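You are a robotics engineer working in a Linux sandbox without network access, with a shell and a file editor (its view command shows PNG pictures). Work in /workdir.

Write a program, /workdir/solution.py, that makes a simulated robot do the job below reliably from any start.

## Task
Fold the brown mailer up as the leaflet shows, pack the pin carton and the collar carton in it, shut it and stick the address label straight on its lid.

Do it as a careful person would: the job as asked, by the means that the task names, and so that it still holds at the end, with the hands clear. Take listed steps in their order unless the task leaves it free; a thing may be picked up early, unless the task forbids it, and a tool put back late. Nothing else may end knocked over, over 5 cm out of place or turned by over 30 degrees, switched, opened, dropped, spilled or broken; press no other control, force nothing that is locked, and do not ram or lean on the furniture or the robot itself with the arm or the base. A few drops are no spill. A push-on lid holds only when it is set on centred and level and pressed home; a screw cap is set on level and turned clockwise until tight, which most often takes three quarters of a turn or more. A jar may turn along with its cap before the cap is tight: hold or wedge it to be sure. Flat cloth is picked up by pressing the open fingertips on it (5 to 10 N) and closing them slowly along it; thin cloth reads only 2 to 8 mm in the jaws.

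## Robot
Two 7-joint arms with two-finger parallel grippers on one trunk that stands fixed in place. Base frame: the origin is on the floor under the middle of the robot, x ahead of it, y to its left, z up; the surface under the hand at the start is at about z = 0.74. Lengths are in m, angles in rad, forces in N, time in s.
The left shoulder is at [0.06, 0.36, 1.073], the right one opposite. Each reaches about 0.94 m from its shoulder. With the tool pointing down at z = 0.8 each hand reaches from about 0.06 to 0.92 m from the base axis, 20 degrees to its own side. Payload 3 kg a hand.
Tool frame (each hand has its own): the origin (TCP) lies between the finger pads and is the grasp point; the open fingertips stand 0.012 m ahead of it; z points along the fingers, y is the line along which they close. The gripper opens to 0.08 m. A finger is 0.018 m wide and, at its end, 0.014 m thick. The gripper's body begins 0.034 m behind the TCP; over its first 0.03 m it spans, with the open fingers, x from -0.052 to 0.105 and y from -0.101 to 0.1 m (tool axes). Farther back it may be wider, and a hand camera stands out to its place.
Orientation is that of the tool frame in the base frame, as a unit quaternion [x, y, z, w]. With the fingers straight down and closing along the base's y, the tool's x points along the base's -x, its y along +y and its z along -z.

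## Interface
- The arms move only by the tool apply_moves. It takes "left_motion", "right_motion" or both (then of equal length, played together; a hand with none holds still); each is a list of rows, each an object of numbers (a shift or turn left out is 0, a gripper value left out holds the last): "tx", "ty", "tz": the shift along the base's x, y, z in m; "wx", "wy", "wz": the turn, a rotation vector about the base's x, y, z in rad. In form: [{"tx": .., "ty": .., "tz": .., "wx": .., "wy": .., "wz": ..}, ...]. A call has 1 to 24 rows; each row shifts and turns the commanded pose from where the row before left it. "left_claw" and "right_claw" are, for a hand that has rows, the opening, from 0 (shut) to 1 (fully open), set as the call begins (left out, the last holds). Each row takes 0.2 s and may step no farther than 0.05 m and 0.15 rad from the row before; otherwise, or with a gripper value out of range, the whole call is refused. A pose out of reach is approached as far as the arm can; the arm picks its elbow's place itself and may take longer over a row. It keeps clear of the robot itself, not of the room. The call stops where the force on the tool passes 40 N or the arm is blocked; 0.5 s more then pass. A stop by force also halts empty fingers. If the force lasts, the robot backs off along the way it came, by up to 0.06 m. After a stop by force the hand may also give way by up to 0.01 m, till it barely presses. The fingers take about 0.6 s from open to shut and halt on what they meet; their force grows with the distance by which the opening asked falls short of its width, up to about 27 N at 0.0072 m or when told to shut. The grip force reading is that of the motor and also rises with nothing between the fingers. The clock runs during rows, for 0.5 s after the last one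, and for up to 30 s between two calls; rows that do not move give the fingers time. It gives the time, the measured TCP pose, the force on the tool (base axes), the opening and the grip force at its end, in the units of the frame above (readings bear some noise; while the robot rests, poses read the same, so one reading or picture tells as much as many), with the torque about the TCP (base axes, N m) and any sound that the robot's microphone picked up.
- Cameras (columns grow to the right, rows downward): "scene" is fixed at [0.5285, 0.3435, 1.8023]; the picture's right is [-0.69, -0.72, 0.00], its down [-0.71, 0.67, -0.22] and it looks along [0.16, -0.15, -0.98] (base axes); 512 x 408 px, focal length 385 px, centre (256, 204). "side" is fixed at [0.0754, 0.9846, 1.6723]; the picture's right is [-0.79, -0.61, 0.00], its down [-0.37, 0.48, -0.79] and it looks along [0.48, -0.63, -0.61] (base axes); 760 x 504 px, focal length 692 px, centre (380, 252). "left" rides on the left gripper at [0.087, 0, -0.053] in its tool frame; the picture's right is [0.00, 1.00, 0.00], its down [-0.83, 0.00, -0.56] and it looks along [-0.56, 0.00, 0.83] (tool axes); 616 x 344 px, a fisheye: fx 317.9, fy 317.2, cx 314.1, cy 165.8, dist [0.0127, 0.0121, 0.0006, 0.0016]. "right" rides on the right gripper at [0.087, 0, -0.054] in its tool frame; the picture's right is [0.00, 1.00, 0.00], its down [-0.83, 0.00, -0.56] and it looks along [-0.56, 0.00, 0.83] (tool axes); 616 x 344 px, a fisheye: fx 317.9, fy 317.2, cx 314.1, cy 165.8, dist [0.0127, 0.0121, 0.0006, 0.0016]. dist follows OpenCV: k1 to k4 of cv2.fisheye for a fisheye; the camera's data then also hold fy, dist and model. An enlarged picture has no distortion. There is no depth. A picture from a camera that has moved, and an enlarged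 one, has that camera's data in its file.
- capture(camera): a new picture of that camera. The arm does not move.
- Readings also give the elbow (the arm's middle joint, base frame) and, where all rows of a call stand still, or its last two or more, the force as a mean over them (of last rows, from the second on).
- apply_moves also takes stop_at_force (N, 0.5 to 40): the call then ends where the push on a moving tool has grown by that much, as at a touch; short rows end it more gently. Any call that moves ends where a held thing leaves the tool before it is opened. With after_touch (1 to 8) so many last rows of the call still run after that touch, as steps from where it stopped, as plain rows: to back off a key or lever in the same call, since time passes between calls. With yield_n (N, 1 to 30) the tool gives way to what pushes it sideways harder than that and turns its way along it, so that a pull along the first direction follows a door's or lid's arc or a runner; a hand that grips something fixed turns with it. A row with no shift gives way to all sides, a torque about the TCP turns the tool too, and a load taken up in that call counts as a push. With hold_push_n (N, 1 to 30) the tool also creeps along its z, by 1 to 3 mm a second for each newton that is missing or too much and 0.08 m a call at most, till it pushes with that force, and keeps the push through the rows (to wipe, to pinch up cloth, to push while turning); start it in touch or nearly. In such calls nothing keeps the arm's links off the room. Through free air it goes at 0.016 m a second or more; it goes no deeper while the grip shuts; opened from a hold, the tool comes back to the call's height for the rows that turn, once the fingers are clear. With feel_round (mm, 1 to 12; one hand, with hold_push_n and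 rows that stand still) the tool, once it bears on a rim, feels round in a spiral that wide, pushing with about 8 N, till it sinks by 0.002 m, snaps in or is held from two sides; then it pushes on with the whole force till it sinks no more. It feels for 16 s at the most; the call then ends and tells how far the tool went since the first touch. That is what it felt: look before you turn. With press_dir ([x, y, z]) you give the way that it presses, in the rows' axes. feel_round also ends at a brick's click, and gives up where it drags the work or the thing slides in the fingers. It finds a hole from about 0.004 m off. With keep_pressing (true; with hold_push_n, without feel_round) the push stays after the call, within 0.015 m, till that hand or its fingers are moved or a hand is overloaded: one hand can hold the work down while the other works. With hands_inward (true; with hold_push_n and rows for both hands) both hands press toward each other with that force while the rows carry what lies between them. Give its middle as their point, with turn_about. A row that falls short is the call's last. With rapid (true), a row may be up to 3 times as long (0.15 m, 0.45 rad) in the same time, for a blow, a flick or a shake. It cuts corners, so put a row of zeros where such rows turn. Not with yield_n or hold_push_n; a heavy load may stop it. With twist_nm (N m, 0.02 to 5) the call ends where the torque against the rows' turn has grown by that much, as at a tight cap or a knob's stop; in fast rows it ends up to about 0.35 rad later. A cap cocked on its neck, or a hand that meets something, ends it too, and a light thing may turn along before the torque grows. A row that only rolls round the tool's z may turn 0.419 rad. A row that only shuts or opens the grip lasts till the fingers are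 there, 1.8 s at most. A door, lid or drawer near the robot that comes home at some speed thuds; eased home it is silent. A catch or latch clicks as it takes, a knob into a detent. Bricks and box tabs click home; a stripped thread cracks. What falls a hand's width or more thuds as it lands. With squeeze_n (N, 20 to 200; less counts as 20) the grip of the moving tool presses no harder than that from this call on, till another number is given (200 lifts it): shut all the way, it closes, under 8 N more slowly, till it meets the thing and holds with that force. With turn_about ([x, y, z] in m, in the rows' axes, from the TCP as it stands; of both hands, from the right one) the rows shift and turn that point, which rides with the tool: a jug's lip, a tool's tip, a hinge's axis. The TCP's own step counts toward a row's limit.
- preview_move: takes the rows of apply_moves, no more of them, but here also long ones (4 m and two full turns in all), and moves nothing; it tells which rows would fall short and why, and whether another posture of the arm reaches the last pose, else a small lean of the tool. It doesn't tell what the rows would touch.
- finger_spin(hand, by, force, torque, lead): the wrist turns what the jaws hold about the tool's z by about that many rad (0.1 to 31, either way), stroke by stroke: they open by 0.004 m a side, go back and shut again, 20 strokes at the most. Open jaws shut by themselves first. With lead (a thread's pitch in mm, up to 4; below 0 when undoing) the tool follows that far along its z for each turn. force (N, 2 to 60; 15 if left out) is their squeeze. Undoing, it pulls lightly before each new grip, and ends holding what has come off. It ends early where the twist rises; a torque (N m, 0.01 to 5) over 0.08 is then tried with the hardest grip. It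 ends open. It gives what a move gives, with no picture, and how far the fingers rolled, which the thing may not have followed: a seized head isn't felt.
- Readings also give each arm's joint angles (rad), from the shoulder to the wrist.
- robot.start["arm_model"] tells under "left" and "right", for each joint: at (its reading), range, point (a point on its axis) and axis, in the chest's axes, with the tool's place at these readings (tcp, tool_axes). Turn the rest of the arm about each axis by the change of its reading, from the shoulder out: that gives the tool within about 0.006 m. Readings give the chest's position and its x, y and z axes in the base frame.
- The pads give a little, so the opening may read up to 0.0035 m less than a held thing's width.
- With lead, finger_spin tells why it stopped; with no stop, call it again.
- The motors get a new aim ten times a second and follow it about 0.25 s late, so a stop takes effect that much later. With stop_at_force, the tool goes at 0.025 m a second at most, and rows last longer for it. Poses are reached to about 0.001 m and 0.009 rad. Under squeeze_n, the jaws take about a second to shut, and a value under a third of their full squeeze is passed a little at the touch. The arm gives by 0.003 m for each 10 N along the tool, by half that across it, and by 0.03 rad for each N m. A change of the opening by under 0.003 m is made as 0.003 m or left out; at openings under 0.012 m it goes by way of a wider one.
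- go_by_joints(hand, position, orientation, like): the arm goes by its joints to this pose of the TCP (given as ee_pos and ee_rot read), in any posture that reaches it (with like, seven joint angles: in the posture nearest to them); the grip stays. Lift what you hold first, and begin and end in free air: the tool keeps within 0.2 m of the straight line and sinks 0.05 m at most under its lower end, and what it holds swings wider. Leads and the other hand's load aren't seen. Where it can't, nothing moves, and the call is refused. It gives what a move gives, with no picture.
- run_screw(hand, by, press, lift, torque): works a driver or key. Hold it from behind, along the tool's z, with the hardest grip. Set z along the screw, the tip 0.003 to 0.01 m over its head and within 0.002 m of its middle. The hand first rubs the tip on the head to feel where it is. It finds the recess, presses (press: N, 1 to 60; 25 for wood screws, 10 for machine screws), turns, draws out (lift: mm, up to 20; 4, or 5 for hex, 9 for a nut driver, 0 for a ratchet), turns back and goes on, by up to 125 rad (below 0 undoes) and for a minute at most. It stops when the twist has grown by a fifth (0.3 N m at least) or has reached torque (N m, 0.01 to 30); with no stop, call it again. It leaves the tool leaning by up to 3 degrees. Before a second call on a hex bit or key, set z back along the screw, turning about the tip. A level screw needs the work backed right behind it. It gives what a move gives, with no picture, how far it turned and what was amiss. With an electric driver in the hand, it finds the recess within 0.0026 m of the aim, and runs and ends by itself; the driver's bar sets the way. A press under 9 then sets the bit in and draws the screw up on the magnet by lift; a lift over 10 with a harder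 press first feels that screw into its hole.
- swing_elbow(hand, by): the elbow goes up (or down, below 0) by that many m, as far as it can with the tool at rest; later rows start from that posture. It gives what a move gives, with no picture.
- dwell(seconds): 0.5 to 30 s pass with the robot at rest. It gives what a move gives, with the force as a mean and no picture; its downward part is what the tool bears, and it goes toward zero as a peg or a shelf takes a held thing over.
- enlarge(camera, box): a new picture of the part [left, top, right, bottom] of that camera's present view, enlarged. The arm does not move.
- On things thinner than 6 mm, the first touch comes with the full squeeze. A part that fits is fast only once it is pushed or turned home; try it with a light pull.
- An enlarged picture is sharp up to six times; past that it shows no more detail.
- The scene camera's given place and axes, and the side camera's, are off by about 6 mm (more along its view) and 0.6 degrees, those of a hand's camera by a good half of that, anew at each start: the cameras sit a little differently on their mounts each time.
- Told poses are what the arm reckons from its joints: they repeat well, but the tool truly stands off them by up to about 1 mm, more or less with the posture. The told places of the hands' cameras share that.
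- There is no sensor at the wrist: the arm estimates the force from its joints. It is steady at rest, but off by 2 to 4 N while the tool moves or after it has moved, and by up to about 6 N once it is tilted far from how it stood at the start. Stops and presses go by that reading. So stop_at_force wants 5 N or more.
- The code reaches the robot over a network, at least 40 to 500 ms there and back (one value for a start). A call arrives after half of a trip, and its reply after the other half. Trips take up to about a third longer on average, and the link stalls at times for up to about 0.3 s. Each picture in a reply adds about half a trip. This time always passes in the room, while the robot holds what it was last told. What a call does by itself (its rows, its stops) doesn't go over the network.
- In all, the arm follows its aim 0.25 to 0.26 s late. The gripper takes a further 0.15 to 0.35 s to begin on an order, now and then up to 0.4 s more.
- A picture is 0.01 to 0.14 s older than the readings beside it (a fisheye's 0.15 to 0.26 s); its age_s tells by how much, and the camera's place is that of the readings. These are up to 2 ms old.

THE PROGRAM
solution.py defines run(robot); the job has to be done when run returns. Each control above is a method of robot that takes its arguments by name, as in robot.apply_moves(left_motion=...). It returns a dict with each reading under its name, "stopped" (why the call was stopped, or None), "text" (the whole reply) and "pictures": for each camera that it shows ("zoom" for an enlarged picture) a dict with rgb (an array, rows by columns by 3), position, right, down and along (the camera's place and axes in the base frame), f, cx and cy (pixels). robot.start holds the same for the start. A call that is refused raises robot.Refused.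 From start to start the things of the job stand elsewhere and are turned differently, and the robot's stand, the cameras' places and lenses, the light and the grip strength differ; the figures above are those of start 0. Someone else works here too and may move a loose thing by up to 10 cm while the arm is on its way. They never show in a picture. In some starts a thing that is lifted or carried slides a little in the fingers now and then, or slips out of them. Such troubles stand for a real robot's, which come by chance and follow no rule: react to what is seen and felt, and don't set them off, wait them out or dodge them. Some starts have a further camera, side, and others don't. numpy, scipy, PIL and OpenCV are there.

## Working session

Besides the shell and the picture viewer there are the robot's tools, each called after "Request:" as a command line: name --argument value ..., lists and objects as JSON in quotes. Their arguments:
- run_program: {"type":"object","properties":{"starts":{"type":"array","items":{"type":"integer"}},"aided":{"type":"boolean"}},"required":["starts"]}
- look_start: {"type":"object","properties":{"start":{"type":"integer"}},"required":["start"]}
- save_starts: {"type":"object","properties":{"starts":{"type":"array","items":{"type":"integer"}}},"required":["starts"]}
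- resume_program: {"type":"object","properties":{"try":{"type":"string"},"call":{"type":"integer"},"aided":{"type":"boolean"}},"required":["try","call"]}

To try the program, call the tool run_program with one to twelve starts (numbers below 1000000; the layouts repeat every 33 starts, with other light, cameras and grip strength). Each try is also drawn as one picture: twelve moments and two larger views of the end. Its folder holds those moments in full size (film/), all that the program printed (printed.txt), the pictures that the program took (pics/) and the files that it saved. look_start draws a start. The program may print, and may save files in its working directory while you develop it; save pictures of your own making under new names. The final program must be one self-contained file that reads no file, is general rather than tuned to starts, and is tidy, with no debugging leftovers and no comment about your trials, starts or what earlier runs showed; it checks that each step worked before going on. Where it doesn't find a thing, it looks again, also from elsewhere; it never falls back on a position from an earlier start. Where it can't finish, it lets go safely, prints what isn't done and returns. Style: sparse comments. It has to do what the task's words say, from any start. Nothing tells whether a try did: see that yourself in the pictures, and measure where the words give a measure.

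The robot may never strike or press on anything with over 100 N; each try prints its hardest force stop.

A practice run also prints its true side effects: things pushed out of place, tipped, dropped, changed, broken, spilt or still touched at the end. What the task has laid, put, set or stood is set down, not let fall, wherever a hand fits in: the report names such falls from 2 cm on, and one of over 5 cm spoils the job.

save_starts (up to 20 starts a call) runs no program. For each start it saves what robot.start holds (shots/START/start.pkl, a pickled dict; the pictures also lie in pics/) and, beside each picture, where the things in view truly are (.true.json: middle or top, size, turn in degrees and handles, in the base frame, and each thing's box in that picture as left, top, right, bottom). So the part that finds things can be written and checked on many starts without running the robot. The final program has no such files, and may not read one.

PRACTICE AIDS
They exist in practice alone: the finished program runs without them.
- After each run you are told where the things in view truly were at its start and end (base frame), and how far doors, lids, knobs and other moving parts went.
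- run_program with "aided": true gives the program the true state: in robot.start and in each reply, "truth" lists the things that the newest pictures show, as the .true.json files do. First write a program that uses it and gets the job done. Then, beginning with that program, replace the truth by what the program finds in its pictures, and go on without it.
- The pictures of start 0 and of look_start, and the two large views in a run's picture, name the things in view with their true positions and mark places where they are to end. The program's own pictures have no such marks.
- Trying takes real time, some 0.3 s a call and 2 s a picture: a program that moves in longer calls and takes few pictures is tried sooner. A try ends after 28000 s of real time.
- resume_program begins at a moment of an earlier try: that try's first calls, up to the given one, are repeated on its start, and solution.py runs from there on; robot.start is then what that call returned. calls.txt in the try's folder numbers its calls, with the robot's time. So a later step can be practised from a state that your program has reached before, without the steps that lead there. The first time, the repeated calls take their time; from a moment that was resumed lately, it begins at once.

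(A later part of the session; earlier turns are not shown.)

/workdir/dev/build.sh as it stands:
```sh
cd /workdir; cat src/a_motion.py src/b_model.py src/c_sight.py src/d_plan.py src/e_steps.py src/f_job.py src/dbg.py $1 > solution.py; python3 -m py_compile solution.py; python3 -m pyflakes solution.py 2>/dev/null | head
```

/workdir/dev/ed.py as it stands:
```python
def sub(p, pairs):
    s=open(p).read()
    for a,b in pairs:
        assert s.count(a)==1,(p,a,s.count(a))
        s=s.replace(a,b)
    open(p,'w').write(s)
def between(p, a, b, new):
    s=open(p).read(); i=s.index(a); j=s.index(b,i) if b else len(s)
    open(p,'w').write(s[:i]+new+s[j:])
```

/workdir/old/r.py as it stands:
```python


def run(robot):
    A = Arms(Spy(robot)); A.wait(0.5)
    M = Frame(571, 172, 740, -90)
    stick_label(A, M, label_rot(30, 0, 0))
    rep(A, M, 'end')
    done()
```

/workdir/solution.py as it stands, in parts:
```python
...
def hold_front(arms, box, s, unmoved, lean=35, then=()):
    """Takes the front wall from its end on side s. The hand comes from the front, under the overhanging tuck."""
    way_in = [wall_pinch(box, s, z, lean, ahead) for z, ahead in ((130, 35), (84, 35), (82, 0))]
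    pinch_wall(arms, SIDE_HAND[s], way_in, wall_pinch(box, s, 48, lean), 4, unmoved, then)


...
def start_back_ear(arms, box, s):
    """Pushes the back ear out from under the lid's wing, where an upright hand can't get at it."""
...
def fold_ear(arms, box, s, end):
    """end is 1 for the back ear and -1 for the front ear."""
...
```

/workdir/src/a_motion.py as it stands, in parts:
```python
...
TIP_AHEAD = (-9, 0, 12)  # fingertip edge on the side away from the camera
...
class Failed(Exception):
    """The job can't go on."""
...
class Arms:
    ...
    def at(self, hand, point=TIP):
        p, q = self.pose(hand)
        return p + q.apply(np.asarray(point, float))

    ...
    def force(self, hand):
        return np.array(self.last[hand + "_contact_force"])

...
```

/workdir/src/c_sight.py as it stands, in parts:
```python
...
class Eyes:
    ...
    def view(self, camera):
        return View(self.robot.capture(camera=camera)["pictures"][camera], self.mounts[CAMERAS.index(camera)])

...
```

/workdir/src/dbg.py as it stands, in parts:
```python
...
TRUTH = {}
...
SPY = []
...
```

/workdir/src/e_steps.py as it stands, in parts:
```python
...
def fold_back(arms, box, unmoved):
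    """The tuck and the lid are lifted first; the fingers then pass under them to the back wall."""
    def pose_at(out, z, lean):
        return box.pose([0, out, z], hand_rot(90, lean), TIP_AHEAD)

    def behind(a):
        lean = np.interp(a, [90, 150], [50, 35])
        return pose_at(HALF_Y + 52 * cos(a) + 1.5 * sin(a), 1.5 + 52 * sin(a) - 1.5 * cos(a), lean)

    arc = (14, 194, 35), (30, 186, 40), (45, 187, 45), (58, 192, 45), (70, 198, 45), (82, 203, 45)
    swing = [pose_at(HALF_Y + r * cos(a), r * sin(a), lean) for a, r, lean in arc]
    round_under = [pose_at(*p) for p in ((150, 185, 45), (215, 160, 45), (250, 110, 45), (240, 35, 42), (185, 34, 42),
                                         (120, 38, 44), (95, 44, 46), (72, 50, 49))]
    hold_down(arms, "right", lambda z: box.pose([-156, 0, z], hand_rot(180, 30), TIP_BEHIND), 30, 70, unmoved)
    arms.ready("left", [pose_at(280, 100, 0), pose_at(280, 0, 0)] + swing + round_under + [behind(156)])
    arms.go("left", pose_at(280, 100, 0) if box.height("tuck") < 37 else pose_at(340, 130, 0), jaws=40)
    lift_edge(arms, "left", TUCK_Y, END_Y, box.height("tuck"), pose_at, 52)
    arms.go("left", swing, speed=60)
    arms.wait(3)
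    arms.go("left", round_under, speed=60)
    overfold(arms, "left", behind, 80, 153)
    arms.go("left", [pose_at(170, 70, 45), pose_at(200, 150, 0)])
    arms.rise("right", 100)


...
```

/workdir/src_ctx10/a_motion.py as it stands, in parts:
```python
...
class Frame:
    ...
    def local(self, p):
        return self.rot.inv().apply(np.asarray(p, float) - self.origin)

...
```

```bash
cd /workdir && cat dev/mkres.py src/r.py; for s in 17 22 25; do grep -n "raise the front wall" -A3 runs/075_start$s/printed.txt | cut -c1-200; done
```

```text
# usage: mkres.py try call 'code'  -> dev/x.py that restores the job state as of the last look before that call
import sys,pickle,numpy as np,base64,zlib
t,call,code=sys.argv[1],int(sys.argv[2]),sys.argv[3]
S=pickle.load(open(f'/workdir/runs/{t}/survey.pkl','rb')); L=[l for l in pickle.load(open(f'/workdir/runs/{t}/looks.pkl','rb')) if l['n']<=call+1]
S['table']['room']=S['table']['room'].astype(np.int16)
if L: S['look']={k:L[-1][k] for k in ('states','near','result') if k in L[-1]}
blob=base64.b64encode(zlib.compress(pickle.dumps(S))).decode()
open('/workdir/dev/x.py','w').write(f'''
def run(robot):
    import base64, zlib
    S = pickle.loads(zlib.decompress(base64.b64decode("{blob}")))
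    job = Job(dbg_wrap(robot)); A = job.arms
    job.eyes.mounts[:] = S['mounts']; job.table = Table.__new__(Table); job.table.__dict__ = S['table']
    job.places = [frame_at(p) for p in S['places']]; job.cartons = {{n: frame_at(p) for n, p in S['cartons'].items()}}; job.box = frame_at(S['box'])
    if 'look' in S:
        r = S['look'].get('result') or (S['look']['near'], S['look']['states'][0], S['look']['states'][0])
        job.box, job.folds = Mailer(*r[0], r[1] if isinstance(r[1], dict) else {{}}), r[2]
        if not isinstance(r[1], dict): job.box.pieces = r[1]
    job.misfit = 0; dbg_survey(job)
    try:
'''+''.join('        '+l+'\n' for l in code.split('\n'))+'''    except (Failed, Mishap) as e: print('FAILED', e)
    dbg_end(job)
''')


PARK = {"left": WORLD.pose([380, 600, TRAVEL_Z - 12], hand_rot(135)), "right": WORLD.pose([380, -540, TRAVEL_Z - 12], hand_rot(225))}
import pickle, time
def run(robot):
    A = Arms(Spy(robot)); D = {}
    def cap(tag, cam): D[tag, cam] = A.robot.capture(camera=cam)['pictures'][cam]
    def zm(tag, cam, pt, half):
        p = D['park', cam]; d = np.asarray(pt) / 1000 - p['position']; z = d @ p['along']
        u = p['cx'] + p['f'] * (d @ p['right']) / z; v = p['cy'] + p['f'] * (d @ p['down']) / z; h = half / 1000 * p['f'] / z
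        H, W = p['rgb'].shape[:2]
        D[tag, cam] = A.robot.enlarge(camera=cam, box=[int(max(0, u - h)), int(max(0, v - h)), int(min(W, u + h)), int(min(H, v + h))])['pictures']['zoom']
    t0 = time.process_time()
    for h in HANDS: A.ready(h, [PARK[h]])
    print('cpu', time.process_time() - t0); joints(A)
    for c in robot.start['pictures']: cap('park', c)
    M = true_frame(); c = M.point([0, 50, 0])
    for cam in ('scene', 'side'):
        if cam in robot.start['pictures']: zm('zoom', cam, c, 260)
    for i, (dx, dy, b) in enumerate(((-170, 170, 180), (0, 190, 90))):
        for h, s in (('left', 1), ('right', -1)):
            A.ready(h, [WORLD.pose([c[0] + dx, c[1] + s * dy, 1048], hand_rot(s * b))])
        for h in HANDS: cap(f'cal{i}', h)
    A.ready('right', [PARK['right']])
    for n in ('pin carton', 'collar carton'):
        t = TRUTH[n]; yaw = t['yaw'] + 180 * (cos(t['yaw'] - 150) < 0)
        C = Frame(t['centre'][0] * 1000, t['centre'][1] * 1000, 740, yaw)
        try:
            A.ready('left', [C.pose([30, 0, 90], hand_rot(0))]); A.move({'left': C.pose([30, 0, 90], hand_rot(0))}, rest=1); cap(n, 'left')
        except Failed as e: print(n, e)
    A.ready('left', [PARK['left']])
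    t = TRUTH['address label']; p = WORLD.pose([t['centre'][0] * 1000 - 30, t['centre'][1] * 1000, 930], hand_rot(180))
    A.ready('right', [p]); A.move({'right': p}, rest=1); cap('label', 'right')
    D['truth'] = TRUTH
    pickle.dump(D, open('data.pkl', 'wb')); print(A.last['time'])
    done()
6:[114] raise the front wall
7-[122]   look t=230 at [675.  66.   5.] err [1.  0.5 0.6] misfit [5, 4790, 2229, 1733, 56, 8129] fw=86 lfe=-13 rfe=-13
8-[137]   edge 0.6 bite 8.1 [-1 11  0] [-3 -8 31] | [ 1 14  6] [-2 -7 30]
9-[149] raise the back wall
12:[201] raise the front wall
13-[209]   look t=418 at [573. 198.   1.] err [ 0.1 -0.7  0.8] misfit [20, 5900, 2749, 2702, 39, 9874] fw=86 lfe=-13 rfe=-13
14-[224]   edge -0.1 bite 6.7 [ 7 14 -3] [-4 -7 30] | [ 2 12  5] [-3 -7 30]
15-[236] raise the back wall
8:[136] raise the front wall
9-[144]   look t=312 at [580.  56.   1.] err [-1.3 -0.1 -0. ] misfit [21, 5260, 2592, 1893, 48, 8875] fw=87 lfe=-15 rfe=-15
10-[159]   edge 1.1 bite 8.6 [ 1 10 -2] [-1 -3 30] | [ 1 14  7] [-1 -4 30]
11-[171] raise the back wall
```

```bash
cd /workdir && cat > /tmp/code.txt <<'E'
_go = Arms.go
def show(tag):
    n0 = SPY[0].n
    for c in ('scene', 'right'): job.eyes.view(c)
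    print(tag, ' '.join(f"{k}={TRUTH[k]['now']:.1f}{'' if TRUTH[k]['n'] > n0 else '?'}" for k in ('back wall', 'lid', 'tuck flap', 'front wall')), A.force('left'))
def go(self, hand, path, jaws=None, **o):
    who = traceback.extract_stack()[-2].name
    if hand == 'left' and isinstance(path, list) and who in ('fold_back', 'overfold'):
        for i, p in enumerate(path):
            _go(self, hand, p, jaws, **o)
            show(f'{who} {i} {job.box.local(A.at("left", TIP_AHEAD)).round(0)}')
    else:
        _go(self, hand, path, jaws, **o)
        if hand == 'left' and who == 'lift_edge': show(who)
Arms.go = go
fold_back(A, job.box, lambda: None)
show('end')
E
python3 dev/mkres.py 075_start17 122 "$(cat /tmp/code.txt)" && bash dev/build.sh dev/x.py
```

```text
(no output)
```

Request:
resume_program --try "075_start17" --call 122 --aided true

```text
start 17: the program ran to its end; ended at 339 s after 138 calls; force stops 0; side effects: none; picture: runs/076_start17/film.png
truly, at the start (base frame, m): brown mailer middle [0.762, 0.017, 0.741], turned 79.0 degrees; pin carton middle [0.678, 0.36, 0.75], turned 104.0 degrees; brown mailer inside top [0.758, 0.017, 0.743], turned 79.0 degrees; collar carton middle [0.625, 0.223, 0.749], turned 50.0 degrees; address label middle [0.761, -0.335, 0.815], turned -83.0 degrees; brown mailer left inner wall middle [0.726, -0.169, 0.741], turned to -0.0 degrees (shut 90.0, open 0.0); brown mailer left wall top middle [0.732, -0.135, 0.741], turned to -0.0 degrees (shut 90.0, open 0.0); brown mailer left back ear middle [0.661, -0.073, 0.741], turned to 0.0 degrees (shut 90.0, open 0.0); brown mailer left outer wall middle [0.739, -0.101, 0.741], turned to -0.0 degrees (shut 90.0, open 0.0); brown mailer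 left lid wing middle [0.581, -0.05, 0.741], turned to 0.0 degrees (shut 90.0, open 0.0); label feeder middle [0.806, -0.329, 0.777], turned -83.0 degrees; brown mailer right lid wing middle [0.619, 0.146, 0.741], turned to 0.0 degrees (shut 90.0, open 0.0); brown mailer left front ear middle [0.821, -0.104, 0.741], turned to -0.0 degrees (shut 90.0, open 0.0); brown mailer right back ear middle [0.702, 0.138, 0.741], turned to 0.0 degrees (shut 90.0, open 0.0); brown mailer back wall middle [0.68, 0.033, 0.741], turned to -0.0 degrees (shut 90.0, open 0.0); brown mailer lid middle [0.6, 0.048, 0.741], turned to -0.0 degrees (shut 90.0, open 0.0)
truly, at the end (base frame, m): brown mailer middle [0.674, 0.065, 0.742], turned 3.0 degrees; pin carton middle [0.578, 0.565, 0.75], turned 180.0 degrees; brown mailer inside top [0.674, 0.069, 0.743], turned 3.0 degrees; collar carton middle [0.713, 0.566, 0.749], turned 180.0 degrees; address label middle [0.761, -0.335, 0.815], turned -83.0 degrees; brown mailer left lid wing middle [0.571, 0.113, 0.854], turned to 0.1 degrees (shut 90.0, open 0.0); brown mailer left wall top middle [0.52, 0.056, 0.742], turned to 0.1 degrees (shut 90.0, open 0.0); brown mailer left front ear middle [0.571, 0.0, 0.771], turned to -12.5 degrees (shut 90.0, open 0.0); brown mailer left back ear middle [0.564, 0.116, 0.771], turned to -9.9 degrees (shut 90.0, open 0.0); brown mailer left outer wall middle [0.555, 0.058, 0.742], turned to -0.1 degrees (shut 90.0, open 0.0); brown mailer left inner wall middle [0.486, 0.054, 0.742], turned to -0.0 degrees (shut 90.0, open 0.0); brown mailer lid middle [0.671, 0.119, 0.854], turned to 4.6 degrees (shut 90.0, open 0.0); brown mailer tuck flap middle [0.672, 0.107, 0.93], turned to 21.8 degrees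 (shut 90.0, open 0.0); brown mailer front wall middle [0.678, 0.011, 0.773], turned to 85.7 degrees (shut 90.0, open 0.0); brown mailer back wall middle [0.671, 0.118, 0.773], turned to 86.6 degrees (shut 90.0, open 0.0); brown mailer right lid wing middle [0.771, 0.125, 0.854], turned to 0.3 degrees (shut 90.0, open 0.0)
truly, parts that move: brown mailer left inner wall turns from 90 (shut) to 0 (open) degrees: -0 at the start, -0 to -0 on the way, -0 at the end; brown mailer left wall top turns from 90 (shut) to 0 (open) degrees: -0 at the start, -0 to 2 on the way, 0.1 at the end; brown mailer left back ear turns from 90 (shut) to 0 (open) degrees: 0 at the start, -23.4 to 0.1 on the way, -9.9 at the end; brown mailer left outer wall turns from 90 (shut) to 0 (open) degrees: -0 at the start, -1.6 to 0.1 on the way, -0.1 at the end; brown mailer left lid wing turns from 90 (shut) to 0 (open) degrees: 0 at the start, 0 to 0.1 on the way, 0.1 at the end; brown mailer right lid wing turns from 90 (shut) to 0 (open) degrees: 0 at the start, 0 to 0.3 on the way, 0.3 at the end; brown mailer left front ear turns from 90 (shut) to 0 (open) degrees: -0 at the start, -28.1 to 0.2 on the way, -12.5 at the end; brown mailer right back ear turns from 90 (shut) to 0 (open) degrees: 0 at the start, -23.4 to 0.2 on the way, -9.9 at the end
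```

```bash
cd /workdir && cat runs/076*/printed.txt | cut -c1-150
```

```text
[1] survey t=230 blank [675.  66.   5.] err [1.  0.5 0.6] cartons [([  99.9, -205.5,  -75.7]), ([ -87.5, -342.9,   49.2])] edge 503.0 places [([681., 
lift_edge back wall=0.0 lid=-0.0 tuck flap=0.0 front wall=85.8 [-0.3  0.5 -0.3]
lift_edge back wall=-0.1 lid=0.0 tuck flap=-0.0 front wall=85.8 [ 0.8 11.   0.2]
lift_edge back wall=-0.1 lid=0.0 tuck flap=46.6 front wall=85.7 [-0.3 12.5  6.4]
[18]   edge 0.4 bite 8.0 [ 1 11  0] [-1 -4 29] | [ 0 12  6] [-1 -5 29]
lift_edge back wall=-0.1 lid=0.3 tuck flap=20.3 front wall=85.7 [-0.9  1.2  0.3]
lift_edge back wall=-0.0 lid=1.8 tuck flap=34.3 front wall=85.7 [-0.6  5.8 -1. ]
fold_back 0 [ -0. 240.  47.] back wall=2.6 lid=6.4 tuck flap=39.0 front wall=85.7 [-0.4  4.6 -0.6]
fold_back 1 [  0. 213.  94.] back wall=14.4 lid=14.6 tuck flap=36.2 front wall=85.7 [ 0.6  3.1 -1.3]
fold_back 2 [ -0. 184. 133.] back wall=28.5 lid=16.9 tuck flap=30.3 front wall=85.7 [ 0.7  4.6 -0.7]
fold_back 3 [ -0. 153. 162.] back wall=42.0 lid=16.0 tuck flap=27.7 front wall=85.7 [-0.2  2.9 -1.3]
fold_back 4 [  0. 119. 186.] back wall=54.3 lid=14.9 tuck flap=27.4 front wall=85.7 [ 1.5  3.3 -1.5]
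fold_back 5 [  1.  80. 201.] back wall=66.5 lid=13.8 tuck flap=27.1 front wall=85.7 [-0.4  1.5 -1.2]
fold_back 0 [ -0. 150. 185.] back wall=50.2 lid=8.4 tuck flap=24.5 front wall=85.7 [ 0.   0.3 -0.9]
fold_back 1 [ -0. 214. 159.] back wall=31.0 lid=4.2 tuck flap=21.9 front wall=85.7 [0.  0.4 0.2]
fold_back 2 [ -1. 250. 110.] back wall=31.0 lid=4.2 tuck flap=21.9 front wall=85.7 [0.8 0.3 0.7]
fold_back 3 [ -1. 240.  35.] back wall=31.0 lid=4.2 tuck flap=21.9 front wall=85.7 [0.6 1.7 0.9]
fold_back 4 [ -0. 185.  34.] back wall=32.5 lid=4.2 tuck flap=21.9 front wall=85.7 [ 0.3  2.4 -0.5]
fold_back 5 [ -0. 120.  37.] back wall=51.0 lid=6.4 tuck flap=21.9 front wall=85.7? [ 0.3  2.9 -0.6]
fold_back 6 [ 0. 95. 44.] back wall=60.1 lid=7.7 tuck flap=21.9 front wall=85.7? [-0.3  3.5 -0.4]
fold_back 7 [ 0. 72. 50.] back wall=68.6 lid=9.0 tuck flap=21.9 front wall=85.7? [-0.1  3.9 -0.4]
overfold 0 [ 0. 63. 52.] back wall=77.1 lid=4.6 tuck flap=21.9? front wall=85.7 [-1.1  5.5 -1.1]
overfold 1 [-0. 54. 53.] back wall=87.4 lid=4.6 tuck flap=21.9? front wall=85.7 [-1.9  4.9  1.6]
overfold 2 [ 1. 45. 53.] back wall=97.0 lid=4.6 tuck flap=21.9? front wall=85.7 [-0.9  4.  -0.3]
overfold 3 [ 0. 36. 51.] back wall=108.0 lid=4.6 tuck flap=21.9? front wall=85.7 [0.4 4.5 1.8]
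overfold 4 [ 0. 28. 48.] back wall=117.7 lid=4.6 tuck flap=21.9? front wall=85.7 [0.  3.5 2.9]
overfold 5 [ 0. 19. 42.] back wall=128.9 lid=4.6 tuck flap=21.9? front wall=85.7 [-1.6  2.5  2. ]
overfold 6 [ 0. 14. 38.] back wall=136.7 lid=4.6 tuck flap=21.9? front wall=85.7 [-2.8  5.3  4.3]
overfold 0 [ 1. 12. 36.] back wall=140.0 lid=4.6 tuck flap=21.9? front wall=85.7 [-4.   6.9  8.2]
overfold 1 [ 1. 11. 34.] back wall=142.0 lid=4.6 tuck flap=21.9? front wall=85.7 [-4.2  7.7  8.1]
overfold 2 [ 1. 10. 33.] back wall=144.0 lid=4.6 tuck flap=21.9? front wall=85.7 [-3.6  9.2  8.9]
overfold 3 [ 1.  9. 32.] back wall=145.4 lid=4.6 tuck flap=21.9? front wall=85.7 [-5.2 10.4 12.4]
overfold 0 [ 1.  9. 31.] back wall=145.8 lid=4.6 tuck flap=21.9? front wall=85.7 [-3.6  6.7  7.1]
overfold 1 [ 1. 13. 36.] back wall=138.8 lid=4.6 tuck flap=21.9? front wall=85.7 [1.1 0.9 0.8]
overfold 2 [-0. 19. 42.] back wall=128.9 lid=4.6 tuck flap=21.9? front wall=85.7 [ 0.2  1.1 -0.3]
overfold 3 [ 0. 27. 47.] back wall=118.9 lid=4.6 tuck flap=21.9? front wall=85.7 [ 0.6  0.3 -2.2]
overfold 4 [ 0. 36. 51.] back wall=108.3 lid=4.6 tuck flap=21.9? front wall=85.7 [ 1.4 -0.2 -1.6]
overfold 5 [ 1. 43. 53.] back wall=99.1 lid=4.6 tuck flap=21.9? front wall=85.7 [ 1.3  0.1 -0.3]
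overfold 6 [ 0. 53. 53.] back wall=88.7 lid=4.6 tuck flap=21.9? front wall=85.7 [0.5 0.2 0.6]
overfold 7 [-0. 62. 52.] back wall=86.7 lid=4.6 tuck flap=21.9? front wall=85.7 [ 0.3 -1.1 -0.2]
overfold 8 [-0. 70. 49.] back wall=86.7 lid=4.6 tuck flap=21.9? front wall=85.7 [ 0.8 -0.7  0.5]
fold_back 0 [  1. 168.  70.] back wall=86.7 lid=4.6 tuck flap=21.9? front wall=85.7 [-0.4  1.4 -1. ]
fold_back 1 [  1. 200. 150.] back wall=86.7 lid=4.6 tuck flap=21.8 front wall=85.7 [ 0.  -0.4  0.8]
end back wall=86.6 lid=4.6 tuck flap=21.8 front wall=85.7 [-0.2 -0.2  0. ]
[138] end address label [  66. -404.   75.] yaw -86.0 tilt 0
[138] end pin carton [-70. 504.  10.] yaw 177.0 tilt 0
[138] end collar carton [ 65. 498.   9.] yaw 177.0 tilt 0
[138] bw=87 fw=86 lbe=-10 lfe=-12 lid=5 rbe=-10 rfe=-13 tf=22
[138] end t=338
.
.
                                                                                                                                                      
```

```bash
cd /workdir && diff <(sed -n '/^def wall_pinch/,/^def square_back/p' runs/065_start17/solution.py) <(sed -n '/^def wall_pinch/,/^def square_back/p' runs/075_start2/solution.py); cat > /tmp/code.txt <<'E'
_go = Arms.go
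def show(tag):
    n0 = SPY[0].n
    for c in ('scene', 'right'): job.eyes.view(c)
    print(tag, ' '.join(f"{k}={TRUTH[k]['now']:.1f}{'' if TRUTH[k]['n'] > n0 else '?'}" for k in ('back wall', 'lid', 'left lid wing', 'left back ear') if k in TRUTH), A.force('left'))
def go(self, hand, path, jaws=None, **o):
    who = traceback.extract_stack()[-2].name
    if hand == 'left' and who in ('start_back_ear', 'fold_ear'):
        P = path if isinstance(path, list) else [path]
        k = 1 if len(P) < 6 else 3
        for i in range(0, len(P), k):
            _go(self, hand, P[i:i + k], jaws, **o)
            show(f'{who} {i} {job.box.local(A.at("left", TIP_AHEAD)).round(0)}')
    else:
        _go(self, hand, path, jaws, **o)
Arms.go = go
hold_front(A, job.box, 1, lambda: None)
start_back_ear(A, job.box, -1)
fold_ear(A, job.box, -1, 1)
show('end')
E
python3 dev/mkres.py 075_start2 301 "$(cat /tmp/code.txt)" && bash dev/build.sh dev/x.py
```

```text
88c88
<     if box.folds.get(("outer", s), 90) < 8:  # raised in vain before: an ear that stands out blocks the wall
---
>     if box.folds.get(("outer", s), 90) < 8:  # the wall fell back: an ear that stands out blocks it
```

Request:
resume_program --try "075_start2" --call 301 --aided true

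```text
start 2: the program ran to its end; ended at 760 s after 76 calls; force stops 0; side effects: pk box front is still touched; picture: runs/077_start2/film.png
truly, at the start (base frame, m): brown mailer middle [0.637, 0.24, 0.741], turned -171.0 degrees; pin carton middle [0.539, 0.488, 0.75], turned 40.0 degrees; brown mailer inside top [0.637, 0.236, 0.743], turned -171.0 degrees; collar carton middle [0.634, 0.409, 0.749], turned 93.0 degrees; address label middle [0.787, -0.199, 0.815], turned -61.0 degrees; brown mailer right lid wing middle [0.564, 0.062, 0.741], turned to 0.0 degrees (shut 90.0, open 0.0); brown mailer right back ear middle [0.543, 0.142, 0.741], turned to 0.0 degrees (shut 90.0, open 0.0); brown mailer right front ear middle [0.518, 0.303, 0.741], turned to -0.0 degrees (shut 90.0, open 0.0); brown mailer tuck flap middle [0.675, 0.0, 0.741], turned to -0.0 degrees (shut 90.0, open 0.0); brown mailer lid middle [0.663, 0.077, 0.741], turned to -0.0 degrees (shut 90.0, open 0.0); brown mailer right inner wall middle [0.45, 0.21, 0.741], turned to -0.0 degrees (shut 90.0, open 0.0); brown mailer right wall top middle [0.484, 0.215, 0.741], turned to -0.0 degrees (shut 90.0, open 0.0); brown mailer front wall middle [0.624, 0.321, 0.741], turned to 0.0 degrees (shut 90.0, open 0.0); brown mailer right outer wall middle [0.518, 0.221, 0.741], turned to -0.0 degrees (shut 90.0, open 0.0); brown mailer back wall middle [0.65, 0.157, 0.741], turned to -0.0 degrees (shut 90.0, open 0.0); brown mailer left lid wing middle [0.761, 0.093, 0.741], turned to 0.0 degrees (shut 90.0, open 0.0)
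truly, at the end (base frame, m): brown mailer middle [0.556, 0.03, 0.742], turned -90.0 degrees; pin carton middle [0.528, 0.586, 0.75], turned 0.0 degrees; brown mailer inside top [0.56, 0.03, 0.743], turned -90.0 degrees; collar carton middle [0.662, 0.586, 0.749], turned -180.0 degrees; address label middle [0.787, -0.199, 0.815], turned -61.0 degrees; brown mailer right front ear middle [0.527, -0.056, 0.772], turned to 88.2 degrees (shut 90.0, open 0.0); brown mailer front wall middle [0.505, 0.03, 0.773], turned to 89.4 degrees (shut 90.0, open 0.0); brown mailer right back ear middle [0.592, -0.057, 0.776], turned to 86.4 degrees (shut 90.0, open 0.0); brown mailer right outer wall middle [0.556, -0.09, 0.742], turned to 0.0 degrees (shut 90.0, open 0.0); brown mailer right wall top middle [0.556, -0.125, 0.742], turned to 0.2 degrees (shut 90.0, open 0.0); brown mailer left lid wing middle [0.632, 0.129, 0.852], turned to 0.1 degrees (shut 90.0, open 0.0); brown mailer back wall middle [0.614, 0.029, 0.772], turned to 78.2 degrees (shut 90.0, open 0.0); brown mailer right lid wing middle [0.631, -0.071, 0.852], turned to 0.1 degrees (shut 90.0, open 0.0); brown mailer left inner wall middle [0.557, 0.218, 0.742], turned to 1.0 degrees (shut 90.0, open 0.0); brown mailer lid middle [0.632, 0.029, 0.852], turned to -0.3 degrees (shut 90.0, open 0.0); brown mailer right inner wall middle [0.556, -0.159, 0.742], turned to -0.0 degrees (shut 90.0, open 0.0)
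truly, parts that move: brown mailer right lid wing turns from 90 (shut) to 0 (open) degrees: 0 at the start, 0 to 0.1 on the way, 0.1 at the end; brown mailer right back ear turns from 90 (shut) to 0 (open) degrees: 0 at the start, -25.2 to 150 on the way, 86.4 at the end; brown mailer right front ear turns from 90 (shut) to 0 (open) degrees: -0 at the start, -31.5 to 151.2 on the way, 88.2 at the end; brown mailer tuck flap turns from 90 (shut) to 0 (open) degrees: -0 at the start, -0 to 47.2 on the way, 21.7 at the end; brown mailer lid turns from 90 (shut) to 0 (open) degrees: -0 at the start, -0.3 to 10.8 on the way, -0.3 at the end; brown mailer right inner wall turns from 90 (shut) to 0 (open) degrees: -0 at the start, -0 to -0 on the way, -0 at the end; brown mailer right wall top turns from 90 (shut) to 0 (open) degrees: -0 at the start, -0 to 0.3 on the way, 0.2 at the end; brown mailer front wall turns from 90 (shut) to 0 (open) degrees: 0 at the start, 0 to 148 on the way, 89.4 at the end
```

```bash
cd /workdir && cat runs/077*/printed.txt | cut -c1-150
```

```text
[1] survey t=675 blank [557.  30. -90.] err [-1.1 -0.  -0.1] cartons [([  9.9, -95.9,  38.9]), ([ -28.6, -176.6,  -87.1])] edge 452.0 places [([622., 
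start_back_ear 0 [-191.   36.  131.] back wall=75.2 lid=-0.1? left lid wing=0.1 left back ear=-9.8 [ 0.  -2.5 -0.1]
start_back_ear 0 [-150.   36.   28.] back wall=75.2? lid=-0.1? left lid wing=0.1 left back ear=-9.8 [ 1.5 -0.8  1.4]
start_back_ear 1 [-115.   36.   28.] back wall=75.2? lid=-0.1? left lid wing=0.1 left back ear=-9.8 [ 1.9 -0.4 -0.4]
start_back_ear 0 [-115.   20.   29.] back wall=75.2? lid=-0.1? left lid wing=0.1 left back ear=-1.3 [ 3.8 -0.9  0.6]
start_back_ear 0 [-113.    9.   29.] back wall=90.7 lid=-0.1? left lid wing=0.1 left back ear=31.4 [ 4.2 -0.2  1. ]
start_back_ear 1 [-105.   -8.   28.] back wall=90.7 lid=-0.1? left lid wing=0.1 left back ear=61.5 [3.  0.8 0.1]
start_back_ear 2 [-99. -11.  28.] back wall=90.7 lid=-0.1? left lid wing=0.1 left back ear=71.0 [3.1 1.7 0.6]
start_back_ear 0 [-113.    5.   28.] back wall=87.4 lid=-0.1? left lid wing=0.1 left back ear=44.3 [-1.3 -1.8  0.7]
start_back_ear 1 [-151.    6.   29.] back wall=87.4? lid=-0.1? left lid wing=0.1 left back ear=39.2 [ 1.7 -2.7 -0.3]
start_back_ear 2 [-191.    0.  131.] back wall=82.4 lid=-0.3 left lid wing=0.1 left back ear=39.2? [ 0.7 -1.  -0.5]
fold_ear 0 [-201.   36.  135.] back wall=79.2 lid=-0.3 left lid wing=0.1 left back ear=39.2 [-0.3 -0.7 -0.2]
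fold_ear 0 [-196.   56.   35.] back wall=78.9 lid=-0.3? left lid wing=0.1 left back ear=39.2 [-0.4 -0.4  0. ]
fold_ear 1 [-172.   55.   37.] back wall=78.9? lid=-0.3? left lid wing=0.1 left back ear=55.2 [-2.6  3.4  3.1]
fold_ear 0 [-168.   43.   34.] back wall=78.9? lid=-0.3? left lid wing=0.1 left back ear=62.9 [0.7 0.1 0.4]
fold_ear 3 [-152.   28.   34.] back wall=78.9? lid=-0.3? left lid wing=0.1 left back ear=80.6 [ 0.5  0.9 -1.3]
fold_ear 6 [-133.   23.   34.] back wall=78.9? lid=-0.3? left lid wing=0.1 left back ear=104.5 [ 0.1  0.4 -0.7]
fold_ear 9 [-115.   26.   34.] back wall=78.9? lid=-0.3? left lid wing=0.1 left back ear=131.4 [-0.1  1.8 -1.7]
fold_ear 12 [-104.   34.   33.] back wall=80.9 lid=-0.3? left lid wing=0.1 left back ear=148.6 [-1.3  0.7 -0.3]
fold_ear 0 [-130.   23.   34.] back wall=80.8? lid=-0.3? left lid wing=0.1 left back ear=107.5 [ 1.4 -2.4 -0.3]
fold_ear 3 [-158.   32.   35.] back wall=80.8? lid=-0.3? left lid wing=0.1 left back ear=86.7 [-0.2 -2.3 -0.8]
fold_ear 0 [-191.   15.  144.] back wall=78.2 lid=-0.3 left lid wing=0.1 left back ear=86.7? [ 1.5 -0.5 -0.9]
end back wall=78.2 lid=-0.3 left lid wing=0.1 left back ear=86.7? [ 1.5 -0.5 -0.9]
[76] end address label [229. 231.  75.] yaw 29.0 tilt 0
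[76] end pin carton [-556.  -28.   10.] yaw 90.0 tilt 0
[76] end collar carton [-556.  106.    9.] yaw -90.0 tilt 0
[76] bw=78 fw=89 lbe=87 lfe=-14 rbe=86 rfe=88 tf=22
[76] end t=758
.
.
                                                                                                                                                      
```

```bash
cd /workdir && python3 - <<'E'
import sys; sys.path.insert(0,'dev')
from ed import sub
sub('src/e_steps.py',[("arc = (14, 194, 35), (30, 186, 40), (45, 187, 45), (58, 192, 45), (70, 198, 45), (82, 203, 45)",
"arc = (10, 196, 42), (16, 191, 50), (30, 191, 50), (45, 194, 48), (58, 197, 45), (70, 200, 45), (82, 203, 45)")])
E
cat > /tmp/code.txt <<'E'
_go = Arms.go
def show(tag):
    n0 = SPY[0].n
    for c in ('scene',): job.eyes.view(c)
    print(tag, ' '.join(f"{k}={TRUTH[k]['now']:.1f}{'' if TRUTH[k]['n'] > n0 else '?'}" for k in ('back wall', 'lid', 'tuck flap')), A.force('left'))
cnt = [0]
def go(self, hand, path, jaws=None, **o):
    who = traceback.extract_stack()[-2].name
    if hand == 'left' and isinstance(path, list) and who == 'fold_back':
        cnt[0] += 1
        for i, p in enumerate(path if cnt[0] == 1 else path[:3]):
            _go(self, hand, p, jaws, **o)
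            if cnt[0] == 1 or i == 2: show(f'{who} {i} {job.box.local(A.at("left", TIP_AHEAD)).round(0)}')
        if cnt[0] == 2: raise Failed('enough')
    else:
        _go(self, hand, path, jaws, **o)
Arms.go = go
fold_back(A, job.box, lambda: None)
E
cp /tmp/code.txt dev/swing.txt; python3 dev/mkres.py 075_start17 122 "$(cat /tmp/code.txt)" && bash dev/build.sh dev/x.py
```

```text
(no output)
```

Request:
resume_program --try "075_start17" --call 122 --aided true

```text
start 17: the program ran to its end; ended at 286 s after 34 calls; force stops 0; side effects: pk box left roll is still touched; picture: runs/078_start17/film.png
truly, at the start (base frame, m): brown mailer middle [0.762, 0.017, 0.741], turned 79.0 degrees; pin carton middle [0.678, 0.36, 0.75], turned 104.0 degrees; brown mailer inside top [0.758, 0.017, 0.743], turned 79.0 degrees; collar carton middle [0.625, 0.223, 0.749], turned 50.0 degrees; address label middle [0.761, -0.335, 0.815], turned -83.0 degrees; brown mailer left inner wall middle [0.726, -0.169, 0.741], turned to -0.0 degrees (shut 90.0, open 0.0); brown mailer left wall top middle [0.732, -0.135, 0.741], turned to -0.0 degrees (shut 90.0, open 0.0); brown mailer left back ear middle [0.661, -0.073, 0.741], turned to 0.0 degrees (shut 90.0, open 0.0); brown mailer left outer wall middle [0.739, -0.101, 0.741], turned to -0.0 degrees (shut 90.0, open 0.0); brown mailer left lid wing middle [0.581, -0.05, 0.741], turned to 0.0 degrees (shut 90.0, open 0.0); label feeder middle [0.806, -0.329, 0.777], turned -83.0 degrees; brown mailer right lid wing middle [0.619, 0.146, 0.741], turned to 0.0 degrees (shut 90.0, open 0.0); brown mailer left front ear middle [0.821, -0.104, 0.741], turned to -0.0 degrees (shut 90.0, open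 0.0); brown mailer right back ear middle [0.702, 0.138, 0.741], turned to 0.0 degrees (shut 90.0, open 0.0); brown mailer back wall middle [0.68, 0.033, 0.741], turned to -0.0 degrees (shut 90.0, open 0.0); brown mailer lid middle [0.6, 0.048, 0.741], turned to -0.0 degrees (shut 90.0, open 0.0)
truly, at the end (base frame, m): brown mailer middle [0.674, 0.065, 0.742], turned 4.0 degrees; pin carton middle [0.578, 0.565, 0.75], turned 180.0 degrees; brown mailer inside top [0.674, 0.069, 0.743], turned 4.0 degrees; collar carton middle [0.713, 0.566, 0.749], turned 180.0 degrees; address label middle [0.761, -0.335, 0.815], turned -83.0 degrees; brown mailer left wall top middle [0.52, 0.056, 0.741], turned to 1.0 degrees (shut 90.0, open 0.0); brown mailer left outer wall middle [0.554, 0.058, 0.741], turned to -0.1 degrees (shut 90.0, open 0.0); brown mailer left inner wall middle [0.486, 0.054, 0.742], turned to -0.0 degrees (shut 90.0, open 0.0); brown mailer tuck flap middle [0.661, 0.27, 0.852], turned to 21.3 degrees (shut 90.0, open 0.0); brown mailer left front ear middle [0.571, 0.0, 0.771], turned to -12.6 degrees (shut 90.0, open 0.0); brown mailer left back ear middle [0.562, 0.135, 0.758], turned to 0.2 degrees (shut 90.0, open 0.0); brown mailer lid middle [0.665, 0.212, 0.802], turned to 0.6 degrees (shut 90.0, open 0.0); brown mailer left lid wing middle [0.565, 0.205, 0.802], turned to 0.1 degrees (shut 90.0, open 0.0); brown mailer front wall middle [0.678, 0.012, 0.773], turned to 85.7 degrees (shut 90.0, open 0.0); brown mailer right lid wing middle [0.765, 0.218, 0.802], turned to 0.3 degrees (shut 90.0, open 0.0); brown mailer back wall middle [0.669, 0.143, 0.758], turned to 32.2 degrees (shut 90.0, open 0.0)
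truly, parts that move: brown mailer left inner wall turns from 90 (shut) to 0 (open) degrees: -0 at the start, -0 to -0 on the way, -0 at the end; brown mailer left wall top turns from 90 (shut) to 0 (open) degrees: -0 at the start, -0 to 3 on the way, 1 at the end; brown mailer left back ear turns from 90 (shut) to 0 (open) degrees: 0 at the start, 0 to 0.2 on the way, 0.2 at the end; brown mailer left outer wall turns from 90 (shut) to 0 (open) degrees: -0 at the start, -2.4 to -0 on the way, -0.1 at the end; brown mailer left lid wing turns from 90 (shut) to 0 (open) degrees: 0 at the start, 0 to 0.1 on the way, 0.1 at the end; brown mailer right lid wing turns from 90 (shut) to 0 (open) degrees: 0 at the start, 0 to 0.3 on the way, 0.3 at the end; brown mailer left front ear turns from 90 (shut) to 0 (open) degrees: -0 at the start, -12.7 to -0 on the way, -12.6 at the end; brown mailer right back ear turns from 90 (shut) to 0 (open) degrees: 0 at the start, 0 to 0 on the way, 0 at the end
```

```bash
cd /workdir && grep 'fold_back\|edge [0-9-]*\.[0-9] b\|FAIL' runs/078*/printed.txt | cut -c1-150
```

```text
[12]   edge 0.4 bite 8.4 [ 1 10  0] [-2 -8 30] | [ 0 15  8] [-2 -8 29]
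fold_back 0 [ -0. 244.  35.] back wall=1.1 lid=4.1 tuck flap=35.3 [-0.5  3.7 -0.7]
fold_back 1 [ -1. 234.  53.] back wall=7.1 lid=6.4 tuck flap=28.0 [ 0.8  1.6 -1.9]
fold_back 2 [ -0. 216.  95.] back wall=17.0 lid=11.6 tuck flap=27.0 [-0.1  2.3 -2.7]
fold_back 3 [ -1. 188. 137.] back wall=31.2 lid=12.5 tuck flap=26.9 [-0.2  1.4 -2.8]
fold_back 4 [ -0. 155. 167.] back wall=44.7 lid=12.0 tuck flap=26.8 [ 0.2  2.7 -1.6]
fold_back 5 [ -0. 119. 188.] back wall=57.2 lid=11.1 tuck flap=26.7 [ 0.   2.9 -1.5]
fold_back 6 [ -1.  80. 201.] back wall=69.4 lid=10.3 tuck flap=26.7 [-1.1  2.5 -0.5]
fold_back 2 [ -1. 249. 110.] back wall=32.2 lid=0.6 tuck flap=21.3 [-0.3  0.8  1.2]
FAILED enough
```

```bash
cd /workdir && for s in 113 110 35 100 3 11 12 17 22 25 28 2; do f=runs/075_start$s/printed.txt; echo "$s: front $(grep -c 'raise the front wall$' $f) back $(grep -c 'raise the back wall$' $f) ears $(grep -c 'turn the ears in$' $f) side $(grep -c 'raise a side wall$' $f) roll $(grep -c 'roll a side wall in$' $f) wing $(grep -c 'fold a wing in$' $f) tuck $(grep -c 'fold the tuck$' $f) lid $(grep -c 'shut the lid$' $f) slides $(grep -c 'slide {' $f) | bites $(grep -o 'bite [0-9.]*' $f | cut -c6- | tr '\n' ' ')| seat $(grep -A1 'heard: click' $f | grep '  seat' | awk '{print $4}' | tr '\n' ' ') | $(grep 'label on lid' $f | cut -d' ' -f5-) maxmis $(grep -o 'misfit \[[0-9, ]*\]' $f | python3 -c "
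import sys
print(max(min(eval(l[7:])) for l in sys.stdin))")"; done; grep -h -B1 -A1 "40 N" runs/075_start{28,12}/printed.txt | cut -c1-200
```

```text
113: front 1 back 1 ears 2 side 2 roll 2 wing 2 tuck 1 lid 1 slides 6 | bites 9.6 8.1 8.5 7.4 | seat 22 23  | [16.3 -0.1 -0.1] maxmis 47
110: front 1 back 1 ears 2 side 2 roll 2 wing 2 tuck 1 lid 1 slides 2 | bites 7.9 7.5 6.7 7.3 | seat 23 25  | [16.8  1.3 -0.5] maxmis 39
35: front 1 back 1 ears 2 side 2 roll 2 wing 2 tuck 1 lid 1 slides 3 | bites 9.7 8.1 10.1 7.7 | seat 24 28  | [16.2  0.1  0.2] maxmis 55
100: front 1 back 1 ears 2 side 2 roll 2 wing 2 tuck 1 lid 1 slides 3 | bites 6.5 7.8 7.0 7.7 | seat 30 28  | [17.3  0.3  0.7] maxmis 195
3: front 1 back 1 ears 2 side 2 roll 2 wing 2 tuck 1 lid 1 slides 2 | bites 7.4 9.0 9.1 8.0 | seat 23 23  | [17.6  0.   0.1] maxmis 295
11: front 1 back 1 ears 2 side 2 roll 2 wing 2 tuck 1 lid 6 slides 2 | bites 7.2 7.4 7.5 6.5 | seat 24 19  |  maxmis 50
12: front 1 back 1 ears 2 side 2 roll 2 wing 2 tuck 1 lid 1 slides 1 | bites 7.8 6.5 9.4 6.7 | seat 25 27  | [17.   2.3 -0. ] maxmis 37
17: front 1 back 1 ears 2 side 2 roll 2 wing 2 tuck 1 lid 1 slides 1 | bites 7.8 8.1 7.8 8.0 | seat 21 16  | [16.7  1.2  0. ] maxmis 40
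22: front 1 back 1 ears 2 side 2 roll 2 wing 2 tuck 1 lid 1 slides 4 | bites 7.6 6.7 9.5 6.5 | seat 25 21  | [17.6  0.9  0.6] maxmis 42
25: front 1 back 1 ears 2 side 2 roll 2 wing 2 tuck 1 lid 1 slides 2 | bites 7.8 8.6 7.2 7.8 | seat 29 26  | [17.3  1.1  0.9] maxmis 44
28: front 1 back 1 ears 2 side 2 roll 2 wing 2 tuck 1 lid 1 slides 2 | bites 6.5 8.0 7.6 6.7 | seat 26 26  | [18.2  1.9 -0.6] maxmis 42
2: front 1 back 1 ears 2 side 2 roll 2 wing 0 tuck 0 lid 0 slides 4 | bites 7.6 8.4 7.2 8.1 | seat 23 26  |  maxmis 1476
[355]   look t=754 at [527. 182. -89.] err [-0.3  0.7 -0.3] misfit [0, 1416, 99999] bw=88 fw=88 lbe=86 lfe=88 rbe=89 rfe=89 riw=87 row=90 rwt=92 tf=20
[366]   STOPPED ['touch_down'] stopped in row 8 (left hand): the force on the tool passed its limit at 40 N (the readings are from after the 
[369]   edge 1.1 bite 6.7 [ 1 14 -1] [-4 -4 20] | [-1 11  5] [-3 -5 18]
--
[75] slide {'left': ((-133, 53.5, -1, 1), 180, 0), 'right': ((133, -53.5, 1, -1), 150, 0)} [509.4  75.9 -73.1] [579.  70.   0.]
[85]   STOPPED ['touch_down'] stopped in row 8 (right hand): the force on the tool passed its limit at 40 N (the readings are from after the
[102]   look t=166 at [581.  65.   1.] err [ 0.9 -1.  -0.4] misfit [37] 
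```

```bash
cd /workdir && bash dev/build.sh && tail -5 solution.py | cut -c1-100
```

```text
    print(tag, *[h[0].upper() + ' ' + ' '.join(f'{v:.2f}' for v in A.last[h + '_joint angles']) for 
FORCES = []
def dbg_force(A, hand, tag=None):
    FORCES.append(' '.join(str(A.force(h).round().astype(int)) for h in (hand, OTHER[hand])))
    if tag: note(f'  {tag} ' + ' | '.join(FORCES)); FORCES.clear()
```

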